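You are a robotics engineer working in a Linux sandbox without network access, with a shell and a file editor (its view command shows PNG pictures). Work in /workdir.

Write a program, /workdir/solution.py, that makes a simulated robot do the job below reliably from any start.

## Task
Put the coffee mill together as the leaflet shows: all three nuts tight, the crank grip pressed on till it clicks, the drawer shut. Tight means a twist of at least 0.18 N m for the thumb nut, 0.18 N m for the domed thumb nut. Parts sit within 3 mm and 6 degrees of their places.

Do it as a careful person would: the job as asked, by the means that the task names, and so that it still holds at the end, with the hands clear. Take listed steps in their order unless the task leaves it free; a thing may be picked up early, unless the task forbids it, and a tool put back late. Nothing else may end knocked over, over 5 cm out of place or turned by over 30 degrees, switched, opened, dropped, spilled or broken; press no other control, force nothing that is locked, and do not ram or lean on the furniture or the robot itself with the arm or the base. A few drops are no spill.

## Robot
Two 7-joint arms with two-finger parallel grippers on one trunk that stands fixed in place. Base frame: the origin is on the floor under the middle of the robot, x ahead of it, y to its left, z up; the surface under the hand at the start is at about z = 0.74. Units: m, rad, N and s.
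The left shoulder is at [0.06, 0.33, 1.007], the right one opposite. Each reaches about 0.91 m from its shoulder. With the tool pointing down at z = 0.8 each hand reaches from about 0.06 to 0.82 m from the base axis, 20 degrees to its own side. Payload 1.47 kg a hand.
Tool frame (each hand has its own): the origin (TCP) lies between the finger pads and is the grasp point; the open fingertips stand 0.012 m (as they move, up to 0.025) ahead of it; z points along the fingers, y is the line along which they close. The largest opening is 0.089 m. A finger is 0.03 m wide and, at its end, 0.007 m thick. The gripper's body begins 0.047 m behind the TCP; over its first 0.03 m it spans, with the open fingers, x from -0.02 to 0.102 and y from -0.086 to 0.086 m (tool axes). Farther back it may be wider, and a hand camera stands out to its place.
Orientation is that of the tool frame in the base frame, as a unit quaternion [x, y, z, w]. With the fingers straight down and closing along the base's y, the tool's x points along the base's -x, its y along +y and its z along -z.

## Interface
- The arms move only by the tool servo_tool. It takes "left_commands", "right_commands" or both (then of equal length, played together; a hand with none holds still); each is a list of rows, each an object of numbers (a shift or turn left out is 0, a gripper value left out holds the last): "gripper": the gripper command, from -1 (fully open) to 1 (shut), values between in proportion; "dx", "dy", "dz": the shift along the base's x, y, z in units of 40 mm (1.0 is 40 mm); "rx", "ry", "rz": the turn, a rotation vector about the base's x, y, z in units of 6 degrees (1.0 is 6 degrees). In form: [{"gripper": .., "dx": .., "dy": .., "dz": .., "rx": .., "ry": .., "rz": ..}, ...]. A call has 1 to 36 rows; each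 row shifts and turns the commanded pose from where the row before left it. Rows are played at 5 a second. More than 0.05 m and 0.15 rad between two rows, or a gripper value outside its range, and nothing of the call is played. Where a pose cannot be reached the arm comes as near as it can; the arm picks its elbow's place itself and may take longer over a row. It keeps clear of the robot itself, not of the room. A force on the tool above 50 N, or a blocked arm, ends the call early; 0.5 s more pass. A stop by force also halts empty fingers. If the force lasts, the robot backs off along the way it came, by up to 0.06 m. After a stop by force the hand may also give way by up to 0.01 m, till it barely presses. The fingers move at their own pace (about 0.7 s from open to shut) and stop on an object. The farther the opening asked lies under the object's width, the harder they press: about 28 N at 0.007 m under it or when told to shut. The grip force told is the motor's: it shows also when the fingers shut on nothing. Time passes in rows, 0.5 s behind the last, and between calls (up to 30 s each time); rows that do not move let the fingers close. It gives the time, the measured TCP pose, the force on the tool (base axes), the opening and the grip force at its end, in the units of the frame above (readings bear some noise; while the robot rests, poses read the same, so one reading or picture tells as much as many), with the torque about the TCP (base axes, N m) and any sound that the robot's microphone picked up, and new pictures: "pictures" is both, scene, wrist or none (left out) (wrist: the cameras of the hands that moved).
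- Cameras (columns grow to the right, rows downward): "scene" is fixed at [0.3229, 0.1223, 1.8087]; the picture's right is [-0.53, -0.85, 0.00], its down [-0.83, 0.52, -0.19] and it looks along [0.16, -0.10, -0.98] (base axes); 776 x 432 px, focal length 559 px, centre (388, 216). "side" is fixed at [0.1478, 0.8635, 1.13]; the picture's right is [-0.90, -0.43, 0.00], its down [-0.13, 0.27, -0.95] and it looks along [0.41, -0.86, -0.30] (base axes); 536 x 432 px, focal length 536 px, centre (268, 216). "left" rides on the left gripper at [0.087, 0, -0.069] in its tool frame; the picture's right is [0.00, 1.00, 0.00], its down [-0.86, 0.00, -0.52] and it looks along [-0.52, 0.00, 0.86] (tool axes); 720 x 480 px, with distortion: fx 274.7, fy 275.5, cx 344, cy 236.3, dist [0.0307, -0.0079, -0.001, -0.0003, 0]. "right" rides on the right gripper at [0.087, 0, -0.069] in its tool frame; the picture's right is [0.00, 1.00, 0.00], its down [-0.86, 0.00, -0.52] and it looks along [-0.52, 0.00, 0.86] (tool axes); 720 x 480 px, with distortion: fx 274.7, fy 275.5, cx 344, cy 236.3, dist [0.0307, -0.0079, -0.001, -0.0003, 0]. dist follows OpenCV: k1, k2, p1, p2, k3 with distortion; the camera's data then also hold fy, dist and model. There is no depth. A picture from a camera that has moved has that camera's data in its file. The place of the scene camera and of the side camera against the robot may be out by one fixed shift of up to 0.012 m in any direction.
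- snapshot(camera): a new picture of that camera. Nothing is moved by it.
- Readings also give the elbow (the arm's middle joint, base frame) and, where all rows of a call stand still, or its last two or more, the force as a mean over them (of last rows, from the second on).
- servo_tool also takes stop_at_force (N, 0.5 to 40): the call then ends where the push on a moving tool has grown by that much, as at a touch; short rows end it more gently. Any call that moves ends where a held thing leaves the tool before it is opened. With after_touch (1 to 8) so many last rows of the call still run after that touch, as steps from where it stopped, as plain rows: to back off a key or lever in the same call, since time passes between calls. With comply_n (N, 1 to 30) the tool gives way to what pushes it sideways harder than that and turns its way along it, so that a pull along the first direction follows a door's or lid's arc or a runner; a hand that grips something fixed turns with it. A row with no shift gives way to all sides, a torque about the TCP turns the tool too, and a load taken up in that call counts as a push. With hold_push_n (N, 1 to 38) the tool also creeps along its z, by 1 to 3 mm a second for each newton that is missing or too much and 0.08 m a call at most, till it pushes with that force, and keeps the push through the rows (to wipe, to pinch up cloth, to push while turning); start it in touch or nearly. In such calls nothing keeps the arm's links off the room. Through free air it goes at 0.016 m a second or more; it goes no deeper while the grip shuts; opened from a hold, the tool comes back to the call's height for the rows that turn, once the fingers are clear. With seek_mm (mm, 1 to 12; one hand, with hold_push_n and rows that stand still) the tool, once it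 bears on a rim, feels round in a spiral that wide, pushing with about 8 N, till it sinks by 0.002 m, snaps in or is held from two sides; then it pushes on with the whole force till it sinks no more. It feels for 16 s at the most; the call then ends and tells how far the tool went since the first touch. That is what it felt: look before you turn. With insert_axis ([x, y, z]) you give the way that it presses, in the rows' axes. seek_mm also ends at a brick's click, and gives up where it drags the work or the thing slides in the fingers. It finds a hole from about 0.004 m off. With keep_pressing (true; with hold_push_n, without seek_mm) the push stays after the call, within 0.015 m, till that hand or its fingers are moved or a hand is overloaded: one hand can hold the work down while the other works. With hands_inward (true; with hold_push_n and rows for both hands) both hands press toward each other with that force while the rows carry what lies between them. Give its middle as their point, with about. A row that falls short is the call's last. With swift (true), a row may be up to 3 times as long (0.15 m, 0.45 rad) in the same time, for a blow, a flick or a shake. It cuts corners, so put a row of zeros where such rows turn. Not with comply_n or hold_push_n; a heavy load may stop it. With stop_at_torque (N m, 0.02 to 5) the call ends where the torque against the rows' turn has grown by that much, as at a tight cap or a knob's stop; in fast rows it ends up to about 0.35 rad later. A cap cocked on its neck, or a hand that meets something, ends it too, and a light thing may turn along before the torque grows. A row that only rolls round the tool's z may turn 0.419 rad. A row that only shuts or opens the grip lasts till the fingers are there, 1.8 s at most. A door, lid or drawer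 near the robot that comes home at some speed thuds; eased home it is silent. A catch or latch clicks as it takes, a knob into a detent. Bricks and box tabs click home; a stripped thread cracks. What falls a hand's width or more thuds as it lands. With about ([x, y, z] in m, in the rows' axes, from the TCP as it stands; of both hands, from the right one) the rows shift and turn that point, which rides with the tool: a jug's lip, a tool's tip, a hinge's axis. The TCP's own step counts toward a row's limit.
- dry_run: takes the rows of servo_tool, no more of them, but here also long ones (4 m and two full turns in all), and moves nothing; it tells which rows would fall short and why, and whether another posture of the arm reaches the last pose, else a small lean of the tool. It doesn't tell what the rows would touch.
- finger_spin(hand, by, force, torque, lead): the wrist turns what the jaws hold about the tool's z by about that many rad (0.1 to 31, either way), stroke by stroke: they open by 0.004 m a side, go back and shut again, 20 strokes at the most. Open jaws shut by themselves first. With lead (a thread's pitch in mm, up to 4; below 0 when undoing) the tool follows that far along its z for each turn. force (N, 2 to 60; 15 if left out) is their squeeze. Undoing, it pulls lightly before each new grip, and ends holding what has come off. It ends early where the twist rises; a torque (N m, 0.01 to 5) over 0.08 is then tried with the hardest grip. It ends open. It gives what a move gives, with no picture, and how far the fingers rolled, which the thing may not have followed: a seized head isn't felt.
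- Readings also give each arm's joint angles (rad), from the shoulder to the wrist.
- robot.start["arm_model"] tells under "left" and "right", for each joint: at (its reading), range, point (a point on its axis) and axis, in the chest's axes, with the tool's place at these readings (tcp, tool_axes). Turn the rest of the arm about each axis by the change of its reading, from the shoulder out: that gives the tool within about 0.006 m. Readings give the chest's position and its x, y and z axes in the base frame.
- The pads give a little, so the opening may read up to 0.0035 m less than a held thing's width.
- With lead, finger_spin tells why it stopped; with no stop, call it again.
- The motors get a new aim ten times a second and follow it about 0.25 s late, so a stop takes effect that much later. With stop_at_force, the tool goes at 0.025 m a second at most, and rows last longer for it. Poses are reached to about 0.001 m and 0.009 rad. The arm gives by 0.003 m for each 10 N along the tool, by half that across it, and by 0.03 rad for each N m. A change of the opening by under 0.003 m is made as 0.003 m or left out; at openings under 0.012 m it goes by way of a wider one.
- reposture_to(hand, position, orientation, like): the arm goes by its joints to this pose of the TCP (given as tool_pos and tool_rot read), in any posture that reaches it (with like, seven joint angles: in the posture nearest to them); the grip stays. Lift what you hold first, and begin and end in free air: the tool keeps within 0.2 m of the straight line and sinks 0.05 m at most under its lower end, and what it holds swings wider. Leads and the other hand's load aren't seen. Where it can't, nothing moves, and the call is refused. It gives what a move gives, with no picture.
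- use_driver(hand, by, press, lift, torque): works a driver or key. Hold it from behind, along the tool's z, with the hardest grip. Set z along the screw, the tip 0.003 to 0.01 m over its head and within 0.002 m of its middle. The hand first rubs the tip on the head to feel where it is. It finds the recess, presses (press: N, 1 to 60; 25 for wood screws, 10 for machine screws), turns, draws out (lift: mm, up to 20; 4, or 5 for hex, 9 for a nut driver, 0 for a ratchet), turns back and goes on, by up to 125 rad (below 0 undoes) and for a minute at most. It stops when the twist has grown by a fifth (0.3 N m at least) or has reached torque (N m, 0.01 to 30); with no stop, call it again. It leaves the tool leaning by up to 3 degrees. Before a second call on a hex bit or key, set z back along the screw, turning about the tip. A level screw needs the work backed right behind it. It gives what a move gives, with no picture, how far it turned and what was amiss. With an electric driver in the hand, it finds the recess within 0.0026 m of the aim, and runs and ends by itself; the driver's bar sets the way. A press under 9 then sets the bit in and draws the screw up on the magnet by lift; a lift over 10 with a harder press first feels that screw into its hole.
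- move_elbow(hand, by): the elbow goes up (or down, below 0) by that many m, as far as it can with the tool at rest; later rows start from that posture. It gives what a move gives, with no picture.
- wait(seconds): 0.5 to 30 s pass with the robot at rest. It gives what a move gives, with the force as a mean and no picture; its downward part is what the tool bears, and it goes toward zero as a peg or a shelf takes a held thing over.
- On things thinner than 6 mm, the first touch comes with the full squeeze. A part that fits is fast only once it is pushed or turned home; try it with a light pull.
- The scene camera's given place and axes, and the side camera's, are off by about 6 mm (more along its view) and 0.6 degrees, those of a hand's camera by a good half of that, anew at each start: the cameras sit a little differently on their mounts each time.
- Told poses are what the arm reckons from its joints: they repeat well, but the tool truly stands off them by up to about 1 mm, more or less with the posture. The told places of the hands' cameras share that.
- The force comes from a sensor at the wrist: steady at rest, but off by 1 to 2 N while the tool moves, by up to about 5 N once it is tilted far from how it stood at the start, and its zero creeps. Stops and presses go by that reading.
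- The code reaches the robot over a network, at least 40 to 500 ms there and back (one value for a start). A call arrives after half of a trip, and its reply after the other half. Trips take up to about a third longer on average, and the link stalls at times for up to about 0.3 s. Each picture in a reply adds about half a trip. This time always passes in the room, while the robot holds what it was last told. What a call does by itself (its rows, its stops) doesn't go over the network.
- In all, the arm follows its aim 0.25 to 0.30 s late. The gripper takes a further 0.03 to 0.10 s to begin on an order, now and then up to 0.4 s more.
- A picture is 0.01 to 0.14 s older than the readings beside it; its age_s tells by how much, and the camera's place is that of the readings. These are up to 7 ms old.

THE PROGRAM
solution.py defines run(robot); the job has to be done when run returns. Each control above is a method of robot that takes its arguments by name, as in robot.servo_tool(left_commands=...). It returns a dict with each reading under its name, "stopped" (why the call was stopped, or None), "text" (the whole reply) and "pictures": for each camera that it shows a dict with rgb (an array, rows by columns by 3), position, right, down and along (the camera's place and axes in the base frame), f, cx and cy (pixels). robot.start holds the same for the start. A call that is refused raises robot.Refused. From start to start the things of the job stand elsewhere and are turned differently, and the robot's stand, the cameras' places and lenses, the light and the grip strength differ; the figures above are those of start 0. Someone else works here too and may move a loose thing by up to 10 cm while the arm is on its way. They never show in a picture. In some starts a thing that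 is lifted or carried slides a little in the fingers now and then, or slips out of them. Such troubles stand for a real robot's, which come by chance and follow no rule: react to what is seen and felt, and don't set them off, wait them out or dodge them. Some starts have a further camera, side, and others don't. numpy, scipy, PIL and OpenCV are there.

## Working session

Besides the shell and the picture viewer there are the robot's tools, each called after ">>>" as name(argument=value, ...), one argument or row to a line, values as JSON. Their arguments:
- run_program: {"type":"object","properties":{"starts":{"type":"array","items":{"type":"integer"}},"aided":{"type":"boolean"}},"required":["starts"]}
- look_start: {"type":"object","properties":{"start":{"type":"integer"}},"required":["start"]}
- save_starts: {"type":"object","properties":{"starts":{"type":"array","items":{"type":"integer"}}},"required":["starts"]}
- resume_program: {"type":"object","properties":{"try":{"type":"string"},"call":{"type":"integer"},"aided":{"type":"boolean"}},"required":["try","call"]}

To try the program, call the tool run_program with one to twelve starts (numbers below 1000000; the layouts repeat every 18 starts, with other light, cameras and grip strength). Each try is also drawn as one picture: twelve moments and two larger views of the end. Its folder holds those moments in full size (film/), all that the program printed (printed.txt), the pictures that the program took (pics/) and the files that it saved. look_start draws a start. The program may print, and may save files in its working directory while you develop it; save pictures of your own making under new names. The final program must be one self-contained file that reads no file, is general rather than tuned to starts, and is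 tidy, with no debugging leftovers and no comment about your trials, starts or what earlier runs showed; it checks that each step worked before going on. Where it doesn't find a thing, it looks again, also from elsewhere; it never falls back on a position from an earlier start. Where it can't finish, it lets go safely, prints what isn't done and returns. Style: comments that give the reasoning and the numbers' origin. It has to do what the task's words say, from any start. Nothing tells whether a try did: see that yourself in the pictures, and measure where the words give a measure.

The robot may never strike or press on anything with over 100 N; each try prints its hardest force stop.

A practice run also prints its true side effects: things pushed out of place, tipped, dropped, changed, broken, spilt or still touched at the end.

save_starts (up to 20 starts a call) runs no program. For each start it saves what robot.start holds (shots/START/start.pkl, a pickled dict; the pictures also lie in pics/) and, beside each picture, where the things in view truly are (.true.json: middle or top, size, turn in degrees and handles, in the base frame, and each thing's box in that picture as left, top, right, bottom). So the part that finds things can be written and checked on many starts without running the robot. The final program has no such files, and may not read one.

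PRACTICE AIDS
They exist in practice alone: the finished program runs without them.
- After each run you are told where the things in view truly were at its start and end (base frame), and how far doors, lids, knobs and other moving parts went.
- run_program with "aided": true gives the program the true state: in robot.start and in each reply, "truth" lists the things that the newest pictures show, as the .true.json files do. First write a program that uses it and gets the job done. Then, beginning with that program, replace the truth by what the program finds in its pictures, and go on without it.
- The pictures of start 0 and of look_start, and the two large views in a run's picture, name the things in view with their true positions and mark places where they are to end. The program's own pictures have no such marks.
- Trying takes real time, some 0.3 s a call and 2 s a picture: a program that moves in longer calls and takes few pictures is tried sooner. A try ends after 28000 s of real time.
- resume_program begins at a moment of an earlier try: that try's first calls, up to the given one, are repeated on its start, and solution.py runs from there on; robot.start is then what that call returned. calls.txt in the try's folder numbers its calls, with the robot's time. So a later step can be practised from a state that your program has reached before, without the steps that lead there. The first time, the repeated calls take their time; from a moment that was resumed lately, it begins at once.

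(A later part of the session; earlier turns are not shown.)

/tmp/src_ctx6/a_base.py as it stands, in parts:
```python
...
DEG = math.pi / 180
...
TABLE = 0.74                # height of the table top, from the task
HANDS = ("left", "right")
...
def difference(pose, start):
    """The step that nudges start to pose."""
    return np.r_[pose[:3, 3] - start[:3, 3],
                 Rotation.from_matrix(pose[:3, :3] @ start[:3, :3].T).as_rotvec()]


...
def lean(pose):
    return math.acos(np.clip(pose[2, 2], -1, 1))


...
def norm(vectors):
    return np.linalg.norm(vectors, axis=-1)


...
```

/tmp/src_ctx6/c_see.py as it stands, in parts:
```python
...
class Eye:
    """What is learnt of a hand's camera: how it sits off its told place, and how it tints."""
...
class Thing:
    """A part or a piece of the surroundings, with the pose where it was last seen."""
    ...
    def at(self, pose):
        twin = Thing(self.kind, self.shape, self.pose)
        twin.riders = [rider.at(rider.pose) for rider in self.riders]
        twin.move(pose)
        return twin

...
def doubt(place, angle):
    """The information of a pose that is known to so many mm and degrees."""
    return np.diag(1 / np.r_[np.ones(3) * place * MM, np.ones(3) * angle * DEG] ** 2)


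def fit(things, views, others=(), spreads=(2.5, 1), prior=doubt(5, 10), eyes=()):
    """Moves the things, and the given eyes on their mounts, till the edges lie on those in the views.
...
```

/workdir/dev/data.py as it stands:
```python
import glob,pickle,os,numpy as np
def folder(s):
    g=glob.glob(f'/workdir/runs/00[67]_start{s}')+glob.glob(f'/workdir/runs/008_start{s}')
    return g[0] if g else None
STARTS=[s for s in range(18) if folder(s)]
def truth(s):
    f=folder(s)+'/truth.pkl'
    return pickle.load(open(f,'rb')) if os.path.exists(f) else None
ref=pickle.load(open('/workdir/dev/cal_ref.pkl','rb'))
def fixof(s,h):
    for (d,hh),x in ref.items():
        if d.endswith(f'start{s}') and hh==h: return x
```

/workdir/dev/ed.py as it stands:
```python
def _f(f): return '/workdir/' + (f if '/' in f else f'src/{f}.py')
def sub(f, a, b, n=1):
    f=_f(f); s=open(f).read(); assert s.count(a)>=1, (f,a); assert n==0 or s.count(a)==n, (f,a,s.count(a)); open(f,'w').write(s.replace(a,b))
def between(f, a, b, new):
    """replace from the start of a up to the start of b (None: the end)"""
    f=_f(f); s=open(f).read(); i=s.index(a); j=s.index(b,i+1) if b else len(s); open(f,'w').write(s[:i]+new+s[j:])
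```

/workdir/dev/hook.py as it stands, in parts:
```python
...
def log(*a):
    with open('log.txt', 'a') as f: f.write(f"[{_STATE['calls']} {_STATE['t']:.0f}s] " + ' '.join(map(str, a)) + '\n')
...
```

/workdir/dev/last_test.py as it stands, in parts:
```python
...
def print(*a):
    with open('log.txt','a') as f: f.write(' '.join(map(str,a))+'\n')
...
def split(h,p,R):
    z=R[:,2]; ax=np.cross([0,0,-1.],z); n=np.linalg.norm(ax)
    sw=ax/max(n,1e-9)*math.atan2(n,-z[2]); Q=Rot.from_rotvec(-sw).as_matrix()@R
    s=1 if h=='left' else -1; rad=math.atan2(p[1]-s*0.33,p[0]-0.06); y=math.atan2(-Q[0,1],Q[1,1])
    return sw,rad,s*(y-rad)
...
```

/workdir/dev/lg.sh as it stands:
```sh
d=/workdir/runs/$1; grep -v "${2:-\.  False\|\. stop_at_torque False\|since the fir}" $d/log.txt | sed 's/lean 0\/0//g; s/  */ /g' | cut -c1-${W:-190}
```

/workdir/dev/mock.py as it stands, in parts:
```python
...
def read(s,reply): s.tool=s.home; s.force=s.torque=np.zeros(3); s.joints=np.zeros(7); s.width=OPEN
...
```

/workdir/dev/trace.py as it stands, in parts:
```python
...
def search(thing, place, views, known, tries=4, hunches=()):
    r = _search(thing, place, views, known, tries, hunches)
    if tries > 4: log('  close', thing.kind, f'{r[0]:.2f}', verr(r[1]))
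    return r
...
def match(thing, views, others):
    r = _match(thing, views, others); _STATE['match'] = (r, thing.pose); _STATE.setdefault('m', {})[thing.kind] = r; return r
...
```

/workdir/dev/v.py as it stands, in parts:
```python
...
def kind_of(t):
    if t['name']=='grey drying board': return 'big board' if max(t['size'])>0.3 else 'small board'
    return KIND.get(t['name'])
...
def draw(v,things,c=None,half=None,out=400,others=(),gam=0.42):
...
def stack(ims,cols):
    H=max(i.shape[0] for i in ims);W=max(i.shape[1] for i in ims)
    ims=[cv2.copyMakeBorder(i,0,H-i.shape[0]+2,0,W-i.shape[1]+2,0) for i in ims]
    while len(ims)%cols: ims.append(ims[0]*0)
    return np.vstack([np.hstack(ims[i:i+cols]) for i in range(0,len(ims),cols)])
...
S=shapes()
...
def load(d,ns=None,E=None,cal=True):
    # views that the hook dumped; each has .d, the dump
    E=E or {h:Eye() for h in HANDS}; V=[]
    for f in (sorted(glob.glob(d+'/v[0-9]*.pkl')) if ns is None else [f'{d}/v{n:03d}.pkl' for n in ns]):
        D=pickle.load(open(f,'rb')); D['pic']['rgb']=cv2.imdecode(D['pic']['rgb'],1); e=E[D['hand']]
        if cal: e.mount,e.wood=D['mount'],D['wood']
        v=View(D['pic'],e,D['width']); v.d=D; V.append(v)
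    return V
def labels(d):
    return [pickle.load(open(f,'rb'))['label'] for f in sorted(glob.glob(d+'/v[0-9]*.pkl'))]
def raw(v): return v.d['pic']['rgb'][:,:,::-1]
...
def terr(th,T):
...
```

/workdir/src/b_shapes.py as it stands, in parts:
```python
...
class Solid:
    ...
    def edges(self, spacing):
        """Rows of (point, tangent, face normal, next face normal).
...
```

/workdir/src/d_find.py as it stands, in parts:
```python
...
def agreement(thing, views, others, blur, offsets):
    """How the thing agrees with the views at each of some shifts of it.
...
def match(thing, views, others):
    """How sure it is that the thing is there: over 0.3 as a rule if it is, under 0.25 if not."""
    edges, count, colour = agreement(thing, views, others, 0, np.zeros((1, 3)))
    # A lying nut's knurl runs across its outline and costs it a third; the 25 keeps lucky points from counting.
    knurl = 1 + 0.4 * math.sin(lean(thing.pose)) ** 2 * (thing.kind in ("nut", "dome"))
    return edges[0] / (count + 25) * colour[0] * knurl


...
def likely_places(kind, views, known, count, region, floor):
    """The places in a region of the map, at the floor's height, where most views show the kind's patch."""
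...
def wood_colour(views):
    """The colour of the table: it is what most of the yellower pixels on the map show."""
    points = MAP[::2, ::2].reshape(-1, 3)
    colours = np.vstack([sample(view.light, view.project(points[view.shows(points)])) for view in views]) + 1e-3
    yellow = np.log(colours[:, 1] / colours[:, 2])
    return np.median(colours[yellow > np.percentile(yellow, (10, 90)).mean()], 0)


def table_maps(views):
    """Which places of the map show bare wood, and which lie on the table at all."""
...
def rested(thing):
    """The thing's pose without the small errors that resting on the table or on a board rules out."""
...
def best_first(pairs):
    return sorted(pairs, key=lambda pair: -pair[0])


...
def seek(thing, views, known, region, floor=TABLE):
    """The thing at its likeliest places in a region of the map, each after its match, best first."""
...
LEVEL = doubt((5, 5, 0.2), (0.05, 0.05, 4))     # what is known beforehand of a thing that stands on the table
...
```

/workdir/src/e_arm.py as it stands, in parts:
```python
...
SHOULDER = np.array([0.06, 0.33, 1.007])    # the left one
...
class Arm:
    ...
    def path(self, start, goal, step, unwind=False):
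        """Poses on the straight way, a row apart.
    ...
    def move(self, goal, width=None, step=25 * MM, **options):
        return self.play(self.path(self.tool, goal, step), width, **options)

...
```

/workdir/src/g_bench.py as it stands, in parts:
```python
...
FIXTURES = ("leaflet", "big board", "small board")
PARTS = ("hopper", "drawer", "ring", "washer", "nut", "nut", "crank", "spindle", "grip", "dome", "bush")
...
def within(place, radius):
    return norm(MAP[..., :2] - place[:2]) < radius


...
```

```bash
cd /workdir; python - <<'E'
import glob,pickle,numpy as np
for d in sorted(glob.glob('runs/029_*')+glob.glob('runs/031_*')):
    fs=sorted(glob.glob(d+'/v[0-9]*.pkl'))
    if not fs: continue
    J={'left':[],'right':[]}
    for f in fs:
        D=pickle.load(open(f,'rb')); J[D['hand']].append(D['joints'])
    s=d[5:]
    for h,j in J.items():
        j=np.array(j); s+=f" | {h[0]} n{len(j)} wrong {(abs(j[:,2])>1.57).sum()} q1 {j[:,0].min():.1f}..{j[:,0].max():.1f} q2 {j[:,1].min():.1f}..{j[:,1].max():.1f} q5 {abs(j[:,4]).max():.1f}"
    print(s)
d='runs/031_start48'
for f in sorted(glob.glob(d+'/v[0-9]*.pkl'))[84:120]:
    D=pickle.load(open(f,'rb')); print(f[-8:],D['call'],D['hand'][0],D['label'],np.round(D['joints'],1),np.round(D['tool'][:3,3],2))
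E
```

```text
029_start18 | l n79 wrong 0 q1 -1.0..1.0 q2 -0.6..1.0 q5 1.0 | r n41 wrong 0 q1 -0.4..0.5 q2 -0.2..0.7 q5 0.9
029_start20 | l n97 wrong 0 q1 -0.8..1.4 q2 -0.6..1.0 q5 2.9 | r n52 wrong 10 q1 -2.5..0.5 q2 -0.9..0.9 q5 1.1
029_start21 | l n127 wrong 0 q1 -0.8..0.7 q2 -0.8..0.9 q5 1.0 | r n61 wrong 14 q1 -2.2..0.5 q2 -0.9..0.7 q5 1.3
029_start23 | l n122 wrong 10 q1 -2.2..2.3 q2 -1.1..1.1 q5 1.1 | r n30 wrong 0 q1 -0.2..0.9 q2 -0.2..0.7 q5 0.9
029_start24 | l n67 wrong 1 q1 -0.6..1.9 q2 -0.6..1.1 q5 1.2 | r n18 wrong 0 q1 -0.2..0.6 q2 -0.2..0.8 q5 1.0
029_start27 | l n139 wrong 0 q1 -1.0..1.0 q2 -0.7..1.0 q5 1.1 | r n15 wrong 0 q1 0.1..0.5 q2 -0.2..1.1 q5 1.0
029_start28 | l n89 wrong 0 q1 -0.9..0.9 q2 -0.6..0.7 q5 0.9 | r n66 wrong 1 q1 -0.8..0.7 q2 -0.6..0.8 q5 0.8
029_start32 | l n103 wrong 7 q1 -2.0..1.0 q2 -1.1..1.0 q5 1.4 | r n60 wrong 0 q1 -0.5..0.6 q2 -0.2..1.0 q5 0.9
031_start40 | l n228 wrong 5 q1 -1.2..2.2 q2 -0.7..1.1 q5 1.1 | r n30 wrong 0 q1 -0.3..1.1 q2 -0.2..1.1 q5 0.8
031_start42 | l n107 wrong 5 q1 -0.6..2.2 q2 -0.2..1.1 q5 2.6 | r n26 wrong 0 q1 -0.4..0.6 q2 -0.2..1.0 q5 1.0
031_start43 | l n105 wrong 1 q1 -1.1..1.9 q2 -0.7..1.0 q5 1.2 | r n106 wrong 0 q1 -0.6..0.8 q2 -0.3..0.9 q5 0.9
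031_start44 | l n19 wrong 1 q1 -0.6..0.7 q2 -0.9..0.8 q5 3.1 | r n20 wrong 0 q1 0.1..0.8 q2 -0.3..0.6 q5 0.8
031_start47 | l n225 wrong 9 q1 -2.6..0.9 q2 -0.9..1.0 q5 1.2 | r n46 wrong 0 q1 -0.2..0.7 q2 -0.3..0.8 q5 0.9
031_start48 | l n101 wrong 15 q1 -0.5..3.0 q2 -1.5..0.9 q5 2.8 | r n32 wrong 0 q1 -0.4..0.6 q2 -0.2..0.7 q5 0.8
031_start49 | l n105 wrong 5 q1 -0.7..2.4 q2 -0.6..1.0 q5 1.0 | r n29 wrong 0 q1 -0.5..0.5 q2 -0.4..0.7 q5 1.0
031_start51 | l n19 wrong 0 q1 -0.2..0.5 q2 -0.6..0.7 q5 0.6 | r n9 wrong 0 q1 0.3..0.6 q2 -0.2..0.6 q5 0.8
031_start52 | l n145 wrong 0 q1 -0.9..0.7 q2 -0.6..1.0 q5 1.0 | r n106 wrong 0 q1 -0.3..1.1 q2 -0.2..1.0 q5 1.1
031_start53 | l n107 wrong 5 q1 -0.5..2.4 q2 -0.6..1.0 q5 1.0 | r n20 wrong 0 q1 -0.1..0.7 q2 -0.2..0.7 q5 0.9
v084.pkl 262 l ('sight', 'body') [ 0.2  0.1  0.   2.6  2.6  0.9 -2.9] [0.54 0.14 0.87]
v085.pkl 268 l ('seated', 'spindle') [ 0.   0.1  0.5  1.9 -0.3  1.  -1.9] [0.53 0.11 0.98]
v086.pkl 270 l ('seated', 'spindle') [0.  0.1 0.2 1.8 0.2 1.1 1.7] [0.56 0.16 0.98]
v087.pkl 272 l ('locate', 'ring') [0.1 0.6 0.3 1.6 0.4 0.8 1.7] [0.63 0.01 0.86]
v088.pkl 275 l ('locate', 'ring') [ 0.3  0.8  0.4  1.2 -0.4  1.2  0.2] [ 0.63 -0.02  0.86]
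v089.pkl 277 l ('locate', 'ring') [ 0.5  0.8  0.5  1.3 -0.9  1.3 -1.2] [ 0.6  -0.06  0.85]
v090.pkl 280 l ('pick', 'ring') [ 0.5  0.9  0.4  1.2 -0.9  1.3 -1.2] [ 0.63 -0.03  0.82]
v091.pkl 289 l ('sight', 'body') [ 0.3  0.7  0.4  1.1 -0.5  1.9 -0.5] [0.56 0.12 0.98]
v092.pkl 295 l ('sight', 'body') [ 0.3  0.7  0.4  1.3 -0.5  1.6 -0.4] [0.56 0.12 0.87]
v093.pkl 306 l ('seated', 'ring') [ 0.3  0.5  0.5  1.6 -0.7  1.4 -0.9] [0.55 0.08 0.92]
v094.pkl 309 l ('seated', 'ring') [-0.   0.5  0.2  1.6  0.4  1.3  1.1] [0.58 0.16 0.92]
v095.pkl 313 r ('locate', 'hopper') [ 0.1  0.6  0.5  1.6 -0.7  1.4 -0.8] [ 0.59 -0.19  0.9 ]
v096.pkl 315 r ('locate', 'hopper') [-0.4  0.5  0.2  1.6  0.4  1.3  1. ] [ 0.62 -0.35  0.9 ]
v097.pkl 317 r ('locate', 'hopper') [-0.2 -0.1  0.2  2.5  0.7  0.4  2. ] [ 0.52 -0.32  0.9 ]
v098.pkl 320 r ('pick', 'hopper') [-0.4  0.4  0.4  1.9  0.1  0.8 -1.7] [ 0.6  -0.28  0.84]
v099.pkl 331 r ('sight', 'body') [ 0.5  0.5  0.4  1.3 -0.3  1.1  0.4] [0.56 0.12 1.  ]
v100.pkl 337 r ('sight', 'body') [ 0.5  0.6  0.4  1.4 -0.4  1.   0.5] [0.56 0.12 0.95]
v101.pkl 344 r ('seated', 'hopper') [0.3 0.5 0.2 1.4 0.4 1.1 1.7] [0.58 0.04 0.98]
v102.pkl 347 r ('seated', 'hopper') [ 0.5  0.5  0.6  1.5 -0.8  1.2 -1.5] [0.48 0.15 0.97]
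v103.pkl 350 l ('locate', 'nut') [ 0.1  0.6  0.1  1.6 -0.1  1.  -1.4] [0.67 0.25 0.83]
v104.pkl 353 l ('locate', 'nut') [ 0.3  0.6 -0.2  1.6  0.1  0.9  0.1] [0.66 0.24 0.83]
v105.pkl 356 l ('locate', 'nut') [ 0.1  0.8 -0.2  1.3  0.6  1.3  1. ] [0.68 0.27 0.83]
v106.pkl 360 l ('pick', 'nut') [ 0.2  0.6 -0.1  1.5  0.1  1.  -0.3] [0.67 0.24 0.85]
v107.pkl 370 l ('sight', 'body') [ 0.4  0.3  0.2  1.8 -0.1  1.1 -0.9] [0.54 0.05 0.92]
v108.pkl 376 l ('sight', 'body') [ 0.4  0.4  0.2  1.8 -0.1  1.  -0.9] [0.54 0.05 0.88]
v109.pkl 385 l ('seated', 'nut') [ 0.6  0.5  0.2  1.5 -0.5  1.4 -0.9] [0.53 0.03 0.92]
v110.pkl 388 l ('seated', 'nut') [ 0.5  0.3 -0.1  1.7  0.3  1.1  1.3] [0.54 0.06 0.92]
v111.pkl 476 l ('seated', 'nut') [ 0.6  0.5  0.2  1.5 -0.5  1.4 -0.9] [0.53 0.03 0.92]
v112.pkl 479 l ('seated', 'nut') [ 0.5  0.3 -0.1  1.7  0.3  1.1  1.3] [0.54 0.06 0.92]
v113.pkl 482 l ('locate', 'nut') [ 0.3 -0.  -0.5  2.6  0.7  0.7  1.1] [0.44 0.32 0.83]
v114.pkl 485 l ('locate', 'nut') [ 0.4  0.4 -0.3  1.9  0.1  1.3 -0.1] [0.48 0.3  0.83]
v115.pkl 487 l ('locate', 'nut') [ 0.5 -0.1 -0.1  2.6 -0.8  0.7 -1.1] [0.44 0.28 0.83]
v116.pkl 490 l ('pick', 'nut') [ 0.6 -0.  -0.5  2.7 -2.8  0.4  2.9] [0.44 0.3  0.8 ]
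v117.pkl 501 l ('sight', 'body') [ 2.4 -0.9 -2.1  1.5  0.   1.4  1.2] [0.6  0.21 0.91]
v118.pkl 504 l ('sight', 'body') [ 2.4 -0.9 -2.2  1.5  0.   1.3  1.2] [0.6  0.21 0.87]
v119.pkl 512 l ('seated', 'nut') [ 2.4 -0.7 -2.1  1.6 -0.1  1.3  1.3] [0.6  0.22 0.92]
```

```bash
cd /workdir; python - <<'E'
exec(open('dev/v.py').read())
d='runs/031_start48'
L=labels(d); ns=[i for i,l in enumerate(L) if l==('pick','spindle')]
print(ns)
V=load(d,ns[:1]+ns[-1:]); ims=[]
for v in V:
    T=[Thing(k,S[k],p) for k,p in v.d['things']]; sp=[t for t in T if t.kind=='spindle'][0]; o=[t for t in T if t is not sp]
    e,c,col=agreement(sp,[v],o,0,np.zeros((1,3))); print(e,c,col,match(sp,[v],o))
    g=sp.at(sp.pose); fit([g],[v],o,(2.5,1.2),doubt((1.5,1.5,0.5),(0.3,0.3,1))); print(agreement(g,[v],o,0,np.zeros((1,3))),match(g,[v],o),difference(g.pose,sp.pose)*1000)
    ims+=[cv2.resize(raw(v),(600,400)),draw(v,[g],others=o,half=90)]
cv2.imwrite('view/a.png',stack(ims,2))
E
```

```text
[37, 38, 39, 40, 46, 47, 48, 49, 55, 56, 57, 58, 64, 65, 66, 67, 73, 74, 75, 76, 82]
[1.4557494] 10 [0.72677269] 0.03022854016355861
(array([2.78350662]), 10, array([0.59874148])) 0.04761716803979855 [-0.66157782  0.60855681 -0.03948081 -0.13018234 -0.0156232   1.83392118]
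[105.11120866] 225 [0.87711481] 0.36877839193938355
(array([97.89735641]), 233, array([0.80840121])) 0.30674550796348704 [  0.49700586  -0.93551917  -0.34715595   0.53997664  -0.32709059
 -28.04181706]
```

View /workdir/view/a.png

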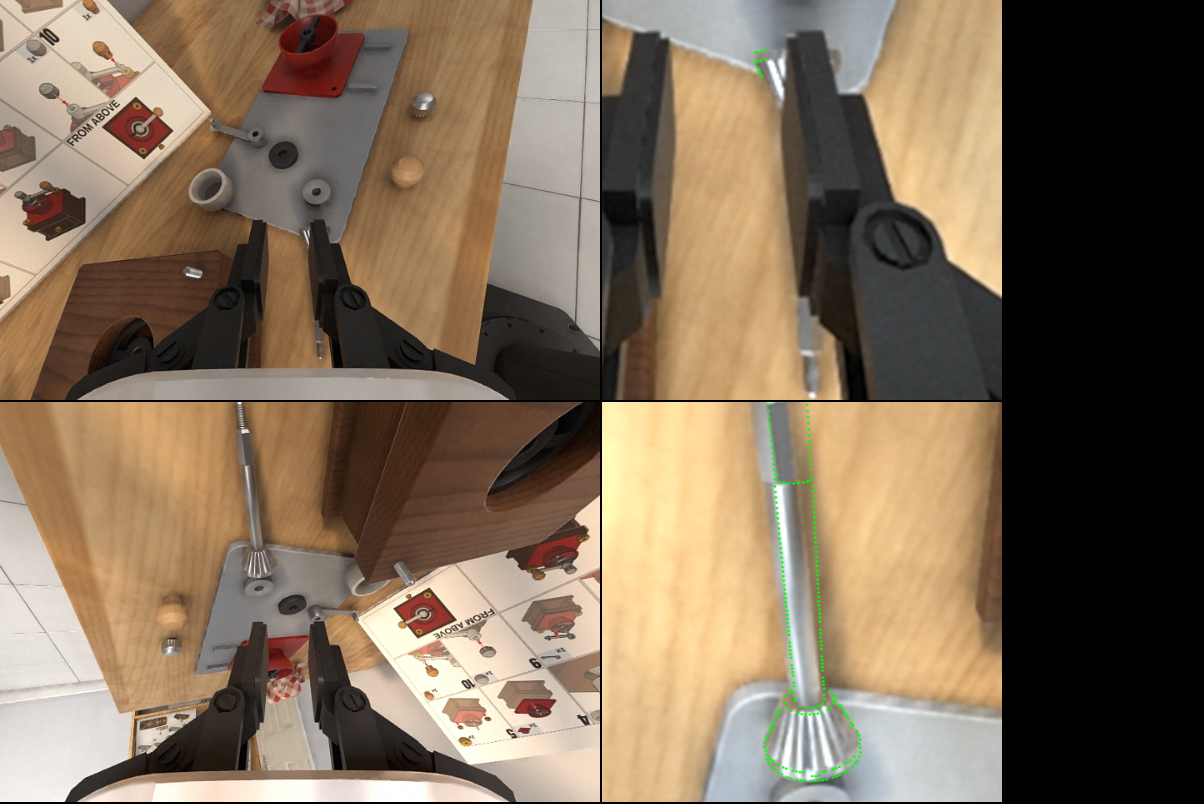

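```bash
cd /workdir; for s in 40 47 52 43; do echo == $s; W=120 sh dev/lg.sh 031_start$s | awk '/STEP 1 /{exit} {print}' | cut -c1-110 | head -24; done
```

```text
== 40
[0 0s] STEP 0 find the parts cpu 6
[36 110s] close dome 0.09 err [ -1.6 364.1 0.6] lean 90/0
[42 131s] close dome 0.08 err [ 25. 481.4 1.4] lean 25/0
[48 153s] close dome 0.07 err [-121.2 335.3 -5.9] lean 61/0
[54 168s] close dome 0.03 err [-13.5 380.9 -5.9] lean 100/0
[60 187s] close dome 0.10 err [-129.1 459.3 -5.9] lean 130/0
[67 207s] close dome 0.06 err [-119.8 216.9 -6.5] lean 92/0
[73 227s] close dome 0.12 err [ 14.8 522.2 10. ] lean 62/0
[79 247s] close dome 0.09 err [ 2.6 510. 12.6] lean 58/0
[85 258s] close dome 0.11 err [ 20. 495. 11.8] lean 38/0
[91 303s] close dome 0.06 err [-131.2 551.2 -6.6] lean 25/0
[97 325s] close dome 0.05 err [-121.4 534.7 -5.9] lean 133/0
[103 357s] close dome 0.06 err [-120.7 491.4 -5.8] lean 124/0
[103 357s] TROUBLE in locate the dome can't be found
[146 503s] close dome 0.26 err [ 10. 367.2 3. ] lean 130/0
[152 530s] close dome 0.04 err [-133.5 433.9 -6. ] lean 61/0
[158 556s] close dome 0.02 err [-20.3 519.7 -6.2] lean 130/0
[164 580s] close dome 0.07 err [-125.7 520.1 -5.3] lean 130/0
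[170 604s] close dome 0.06 err [ 13.6 480.5 3.1] lean 50/0
[176 622s] close dome 0.11 err [ -5.3 501.1 1.9] lean 87/0
[182 644s] close dome 0.08 err [-122.8 603. -6.7] lean 93/0
[188 670s] close dome 0.14 err [ 9.2 523.2 14.4] lean 86/0
[194 703s] close dome 0.06 err [-129.6 499.4 -5.9] lean 55/0
[201 725s] close dome 0.05 err [ 83. 524.9 2.2] lean 55/0
== 47
[0 0s] STEP 0 find the parts cpu 6
[38 112s] close dome 0.26 err [ 79.4 670.3 2.1] lean 130/0
[45 135s] close dome 0.03 err [149.6 532.4 2.4] lean 97/0
[53 158s] close dome 0.05 err [109. 654.9 1.2] lean 90/0
[59 176s] close dome 0.12 err [145. 631.2 1.3] lean 55/0
[65 196s] close dome 0.08 err [175.3 615.4 2.5] lean 130/0
[74 222s] close dome 0.18 err [ 79.7 670.2 -2.9] lean 90/0
[81 243s] close dome 0.07 err [109.5 698.6 3.5] lean 125/0
[88 276s] close dome 0.17 err [166.9 633.9 1. ] lean 54/0
[94 313s] close dome 0.15 err [193.2 607.3 3.4] lean 55/0
[101 351s] close dome 0.10 err [ 83.7 656.3 3. ] lean 55/0
[107 382s] close dome 0.09 err [ 56.7 589.6 1.4] lean 130/0
[113 426s] close dome 0.14 err [183.3 605.9 3. ] lean 55/0
[113 426s] TROUBLE in locate the dome can't be found
[157 580s] close dome 0.26 err [ 77.4 667.7 3.4] lean 130/0
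[164 608s] close dome 0.09 err [ 80. 661.8 2.1] lean 90/0
[170 640s] close dome 0.08 err [ 57.9 596.5 2.9] lean 130/0
[176 660s] close dome 0.06 err [100.1 542.3 2.8] lean 55/0
[183 686s] close dome 0.06 err [197.2 516.8 -1.7] lean 180/0
[190 726s] close dome 0.12 err [198. 571.6 0.7] lean 58/0
[196 751s] close dome 0.17 err [ 77. 665.4 1.2] lean 130/0
[202 785s] close dome 0.13 err [198.5 550.4 1.4] lean 90/0
[209 810s] close dome 0.09 err [121.1 659.4 -0. ] lean 90/0
[216 836s] close dome 0.06 err [182.7 487.9 1.4] lean 93/0
== 52
[0 0s] STEP 0 find the parts cpu 6
[34 106s] close nut 0.51 err [0.7 0.9 0.9] lean 90/90
[41 124s] close spindle 0.43 err [ 0.8 1.5 -0.6] 
[47 142s] close grip 0.26 err [2.4 0.3 0.3] lean 87/87
[53 162s] close grip 0.08 err [ -71.8 -127.1 7.7] lean 140/87
[59 192s] close grip 0.27 err [2.5 0.2 0.5] lean 87/87
[68 216s] close dome 0.16 err [ 90.2 428.5 0.2] lean 90/0
[76 233s] close dome 0.15 err [114.1 464.5 1.7] lean 25/0
[85 280s] close dome 0.20 err [268.1 456.1 -6.2] lean 55/0
[93 308s] close dome 0.19 err [254.6 465.4 4. ] lean 43/0
[101 342s] close dome 0.16 err [305.3 452.4 -6.9] lean 90/0
[108 369s] close dome 0.15 err [126.1 420.7 1.8] lean 90/0
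[114 413s] close dome 0.13 err [ -2.4 506.8 4.1] lean 130/0
[120 445s] close dome 0.09 err [105.4 447.8 2. ] lean 130/0
[129 494s] close dome -0.03 err [327.7 463.7 -6.8] lean 90/0
[137 516s] close dome 0.11 err [336.7 409.8 -6.5] lean 94/0
[145 542s] close dome 0.06 err [267.5 430.4 -6.8] lean 90/0
[152 586s] close dome 0.19 err [ 90.5 421.6 1.8] lean 55/0
[152 586s] TROUBLE in locate the dome can't be found
[196 736s] close nut 0.49 err [-0.3 0.5 -0. ] lean 90/90
[203 753s] close spindle 0.39 err [ 0.4 1.1 -1.2] 
[210 783s] close grip 0.24 err [2.6 0.3 0.8] lean 87/87
[217 812s] close grip 0.11 err [ -75.1 -131. 2.7] lean 130/87
[224 842s] close grip -0.01 err [ 13. 129. 0.1] lean 90/87
== 43
[0 0s] STEP 0 find the parts cpu 6
[34 105s] close crank 0.06 err [ -72.4 -487.2 -10.6] lean 0/12 yaw -32.9
[40 148s] close crank 0.07 err [-292.2 -342.9 -11.9] lean 0/12 yaw 98.1
[46 161s] close crank 0.04 err [-277.8 -376.2 -5.8] lean 6/12 yaw -116.3
[52 205s] close crank 0.03 err [-268.3 -287.2 -5.4] lean 4/12 yaw -134.0
[58 250s] close crank 0.08 err [-278.7 -402.2 -0.6] lean 43/12 yaw -94.5
[64 294s] close crank 0.08 err [-180.5 -177.6 -1.1] lean 21/12 yaw 100.2
[70 339s] close crank 0.05 err [ -8. -232. -3.9] lean 9/12 yaw -37.7
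[76 383s] close crank 0.07 err [-295.4 -154. -10.9] lean 0/12 yaw 100.9
[82 427s] close crank 0.07 err [-175.5 -44.9 6.9] lean 9/12 yaw 114.5
[89 473s] close crank 0.09 err [-196.6 -131.7 -4.2] lean 10/12 yaw 102.8
[96 520s] close crank 0.12 err [-199.1 -23.6 -7.4] lean 31/12 yaw -95.2
[105 568s] close crank 0.06 err [-193.9 64.1 -3.6] lean 9/12 yaw -110.6
[105 568s] TROUBLE in locate the crank can't be found
[145 724s] close crank 0.07 err [-185.6 -223.4 -3.2] lean 9/12 yaw -98.9
[151 766s] close crank 0.08 err [-303.3 -124.7 -9.4] lean 7/12 yaw -107.8
[158 813s] close crank 0.11 err [-186.9 -96.2 -1.4] lean 0/12 yaw -107.4
[164 856s] close crank 0.13 err [-188.2 -32.2 10.5] lean 10/12 yaw 95.6
[170 900s] close crank 0.05 err [-167.1 -67.2 1.9] lean 25/12 yaw 101.1
[176 944s] close crank 0.07 err [-172.6 -55.1 7.8] lean 25/12 yaw 115.1
[182 971s] close crank 0.53 err [1. 0.4 0.5] lean 13/12 yaw -0.6
[191 1001s] close dome 0.39 err [1.3 0.4 0.6] lean 9/9
[191 1001s] survey body [656. 114. 791.] | hopper [ 618. -275. 772.] | leaflet [869. 21. 871.] | big board [ 5
```

```bash
cd /workdir; ls -d runs/02[5-9]* runs/03* | tr '\n' ' '; cat dev/par.sh; cat > dev/far.py <<'E'
exec(open('dev/v.py').read())
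def runs():
    out=[]
    for d in sorted(glob.glob('runs/02[6-9]_*')+glob.glob('runs/03[1-9]_*')+glob.glob('runs/0[4-9]*_*')):
        if os.path.exists(d+'/v012.pkl') and os.path.exists(d+'/log.txt') and 'STEP 0' in open(d+'/log.txt').read(300): out.append(d)
    return out
def setup(d):
    E={h:Eye() for h in HANDS}; V=load(d,range(12),E)
    n=len(glob.glob(d+'/v[0-9]*.pkl'))
    D=pickle.load(open(d+'/v012.pkl','rb'))
    T={}
    for v in V:
        for t in v.d['truth']: T[(t['name'],round(t['centre'][0],2),round(t['centre'][1],2))]=t
    for h in HANDS: E[h].mount=np.eye(4); E[h].wood=wood_colour([v for v in V if v.eye is E[h]])
    bare,top=table_maps(V); near=top&(within(SHOULDER,0.84)|within(SHOULDER*(1,-1,1),0.84))
    things=[Thing(k,S[k],p) for k,p in D['things']]; body=things[0]
    fit([body],V,(),(6,3,1.5,1),LEVEL,list(E.values()))
    return V,list(T.values()),things,near,top
E
python - <<'E'
exec(open('dev/far.py').read())
for d in runs():
    V,T,things,near,top=setup(d)
    t=[t for t in T if kind_of(t)=='dome']
    if not t: print(d,'no truth'); continue
    t=t[0]; known=[x for x in things if x.kind not in('dome','bush')]
    P=likely_places('dome',V,known,40,near,TABLE); r=np.flatnonzero(norm(P[:,:2]-t['centre'][:2])<0.012)
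    t0=time.time(); s,th=search(Thing('dome',S['dome'],np.eye(4)),np.r_[t['centre'][:2],TABLE],V,known)
    print(d[5:],int(d.split('start')[1])%18,np.round(t['centre'],3),t['tilt'],'rank',r[:1],len(P),f'{s:.2f}',np.round(terr(th,T)[1],0),f'{time.time()-t0:.1f}s',flush=True)
E
```

```text
runs/025_start4 runs/026_start0 runs/026_start1 runs/026_start12 runs/026_start14 runs/026_start15 runs/026_start2 runs/026_start4 runs/026_start5 runs/026_start6 runs/026_start7 runs/026_start8 runs/026_start9 runs/027_start0 runs/027_start1 runs/027_start3 runs/028_start0 runs/028_start1 runs/028_start10 runs/028_start3 runs/029_start18 runs/029_start20 runs/029_start21 runs/029_start23 runs/029_start24 runs/029_start27 runs/029_start28 runs/029_start32 runs/030_start27 runs/031_start40 runs/031_start42 runs/031_start43 runs/031_start44 runs/031_start47 runs/031_start48 runs/031_start49 runs/031_start51 runs/031_start52 runs/031_start53 runs/032_start53 export OMP_NUM_THREADS=1 OPENBLAS_NUM_THREADS=1
f=$1; shift; python $f 0 "$@" > /tmp/o0.txt 2>&1 & python $f 1 "$@" > /tmp/o1.txt 2>&1; wait; cat /tmp/o0.txt /tmp/o1.txt
027_start0 0 [ 0.446 -0.125  0.759] 0 rank [2] 40 0.49 [1. 0.] 0.5s
027_start1 1 [0.473 0.001 0.751] 0 rank [0] 40 0.42 [1. 0.] 0.5s
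027_start3 3 [ 0.508 -0.16   0.759] 0 rank [0] 40 0.49 [0. 0.] 0.5s
028_start0 0 [ 0.446 -0.125  0.759] 0 rank [2] 40 0.48 [1. 0.] 0.5s
028_start1 1 [0.473 0.001 0.751] 0 rank [0] 40 0.45 [1. 0.] 0.5s
028_start10 10 [ 0.539 -0.189  0.759] 0 rank [1] 40 0.48 [ 5. 25.] 0.5s
028_start3 3 [ 0.508 -0.16   0.759] 0 rank [0] 40 0.48 [0. 0.] 0.5s
029_start18 0 [ 0.446 -0.125  0.759] 0 rank [2] 40 0.42 [1. 2.] 0.5s
029_start20 2 [ 0.523 -0.258  0.751] 173 rank [2] 40 0.41 [ 1. -5.] 0.4s
029_start21 3 [ 0.508 -0.16   0.759] 0 rank [1] 40 0.43 [ 5. 10.] 0.5s
029_start23 5 [ 0.451 -0.143  0.752] 9 rank [1] 40 0.45 [2. 7.] 0.6s
029_start24 6 [ 0.552 -0.143  0.759] 0 rank [1] 40 0.43 [1. 0.] 0.5s
029_start27 9 [ 0.37  -0.055  0.751] 173 rank [1] 40 0.43 [ 1. -1.] 0.5s
029_start28 10 [ 0.539 -0.189  0.759] 0 rank [1] 40 0.42 [1. 3.] 0.6s
029_start32 14 [ 0.433 -0.132  0.752] 9 rank [1] 40 0.39 [ 4. 17.] 0.6s
031_start40 4 [ 0.61  -0.02   0.759] 0 rank [2] 40 0.37 [1. 4.] 0.6s
031_start42 6 [ 0.552 -0.143  0.759] 0 rank [1] 40 0.36 [ 3. 15.] 0.5s
031_start43 7 [ 0.483 -0.194  0.752] 9 rank [1] 40 0.38 [ 6. 16.] 0.5s
031_start44 8 [ 0.402 -0.099  0.759] 0 rank [2] 40 0.45 [1. 0.] 0.5s
031_start47 11 [ 0.45  -0.206  0.759] 0 rank [3] 40 0.34 [2. 8.] 0.5s
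031_start48 12 [ 0.429 -0.211  0.751] 0 rank [2] 40 0.29 [2. 8.] 0.4s
031_start49 13 [ 0.416 -0.1    0.759] 0 rank [1] 40 0.45 [1. 0.] 0.5s
031_start51 15 [0.52  0.052 0.751] 0 rank [1] 40 0.33 [2. 0.] 0.5s
031_start52 16 [ 0.574 -0.184  0.759] 0 rank [2] 40 0.33 [  3. 178.] 0.5s
031_start53 17 [ 0.469 -0.053  0.759] 0 rank [0] 40 0.32 [  1. 178.] 0.5s
```

```bash
cd /workdir; cat > /tmp/a.py <<'E'
exec(open('dev/far.py').read())
R=[d for d in runs() if d[5:8] in('029','031')][int(sys.argv[1])::2]
for d in R:
    V,T,things,near,top=setup(d); s=d[5:]
    for kind,known in (('dome',[x for x in things if x.kind not in('dome','bush')]),('bush',[x for x in things if x.kind not in('dome','bush')])):
        out=[]
        for p in likely_places(kind,V,known,6,near,TABLE):
            sc,th=search(Thing(kind,S[kind],np.eye(4)),p,V,known)
            t=min(T,key=lambda t:norm(th.middle-t['centre'])); name=kind_of(t) if norm(th.middle-t['centre'])<0.012 else '-'
            out.append((sc,f"{name}:{sc:.2f}/{lean(th.pose)/DEG:.0f}"))
        s+=f' | {kind}: '+' '.join(o for _,o in sorted(out,reverse=True)[:3])
    print(s,flush=True)
E
sh dev/par.sh /tmp/a.py
```

```text
029_start18 | dome: dome:0.42/3 -:0.34/90 -:0.00/0 | bush: bush:0.60/4 dome:0.29/20 -:0.21/52
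029_start21 | dome: dome:0.42/9 -:0.21/130 -:0.21/130 | bush: dome:0.25/42 -:0.19/44 -:0.18/44
029_start24 | dome: dome:0.43/0 bush:0.31/130 -:0.13/130 | bush: dome:0.33/17 bush:0.33/31 dome:0.25/20
029_start28 | dome: bush:0.49/147 dome:0.33/176 -:0.17/55 | bush: bush:0.56/9 dome:0.21/35 -:0.18/50
031_start40 | dome: bush:0.39/180 dome:0.37/4 -:0.12/25 | bush: bush:0.69/7 dome:0.21/30 -:0.17/50
031_start43 | dome: -:0.34/25 dome:0.34/25 -:0.25/134 | bush: bush:0.65/2 dome:0.23/44 -:0.23/51
031_start47 | dome: bush:0.39/130 dome:0.35/8 bush:0.28/25 | bush: bush:0.49/2 -:0.26/54 -:0.15/45
031_start49 | dome: dome:0.47/24 -:0.00/0 -:0.00/0 | bush: bush:0.58/0 dome:0.31/20 dome:0.31/20
031_start52 | dome: bush:0.49/131 dome:0.45/16 -:0.27/85 | bush: bush:0.67/5 dome:0.24/20 -:0.21/56
029_start20 | dome: bush:0.59/136 dome:0.41/168 -:0.32/90 | bush: bush:0.63/0 dome:0.30/8 -:0.22/53
029_start23 | dome: dome:0.45/16 -:0.31/90 bush:0.28/25 | bush: bush:0.61/35 dome:0.35/35 -:0.24/47
029_start27 | dome: dome:0.43/172 -:0.26/90 -:0.00/0 | bush: dome:0.30/21 bush:0.27/40 -:0.17/10
029_start32 | dome: dome:0.43/15 bush:0.42/133 -:0.23/25 | bush: bush:0.70/11 bush:0.68/10 dome:0.27/13
031_start42 | dome: dome:0.40/0 -:0.28/126 -:0.15/123 | bush: bush:0.31/29 -:0.22/53 -:0.18/48
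031_start44 | dome: dome:0.37/180 -:0.31/90 -:0.21/143 | bush: bush:0.52/0 -:0.21/50 -:0.16/59
031_start48 | dome: bush:0.46/125 dome:0.29/9 -:0.28/90 | bush: bush:0.47/2 -:0.27/50 -:0.25/41
031_start51 | dome: dome:0.33/0 -:0.23/20 -:0.00/0 | bush: bush:0.45/4 -:0.29/86 dome:0.26/18
031_start53 | dome: dome:0.38/26 bush:0.22/130 -:0.22/90 | bush: bush:0.45/38 -:0.25/90 -:0.21/50
```

```bash
cd /workdir; cp -r src /tmp/src_ctx7; python - <<'E'
exec(open('dev/ed.py').read())
sub('d_find','''    # A lying nut's knurl runs across its outline and costs it a third; the 25 keeps lucky points from counting.
    knurl = 1 + 0.4 * math.sin(lean(thing.pose)) ** 2 * (thing.kind in ("nut", "dome"))
    return edges[0] / (count + 25) * colour[0] * knurl
''','''    return edges[0] / (count + 25) * colour[0]      # the 25 keeps a few lucky points from counting
''')
E
cat > /tmp/a.py <<'E'
exec(open('dev/far.py').read())
R=[d for d in runs() if d[5:8] in('029','031')][int(sys.argv[1])::2]
for d in R:
    V,T,things,near,top=setup(d); s=d[5:]+f" L{int(d.split('start')[1])%18}"; t0=time.time()
    known=[x for x in things if x.kind=='body' or x.kind in FIXTURES or x.kind=='hopper']
    def one(kind): return seek(Thing(kind,S[kind],np.eye(4)),V,known,near)[0]
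    def add(sc,th):
        global s
        th.move(rested(th)); known.append(th); t,e=terr(th,T)
        if t is None: s+=f' {th.kind}?'
        elif e[0]>8 or sc<0.33: s+=f' | {th.kind} {sc:.2f} e{e[0]:.0f}'
    for kind in PARTS[1:-2]: add(*one(kind))
    a,b=best_first([one('dome'),one('bush')]); s+=f' ({a[1].kind} {a[0]:.2f}>{b[0]:.2f})'; add(*a); add(*one(b[1].kind))
    print(s,f'{time.time()-t0:.0f}s',flush=True)
E
sh dev/par.sh /tmp/a.py
```

```text
Still running in the background as job /tmp/bash_jobs.1000/22e63f6f8e1e (pid 11934).
```

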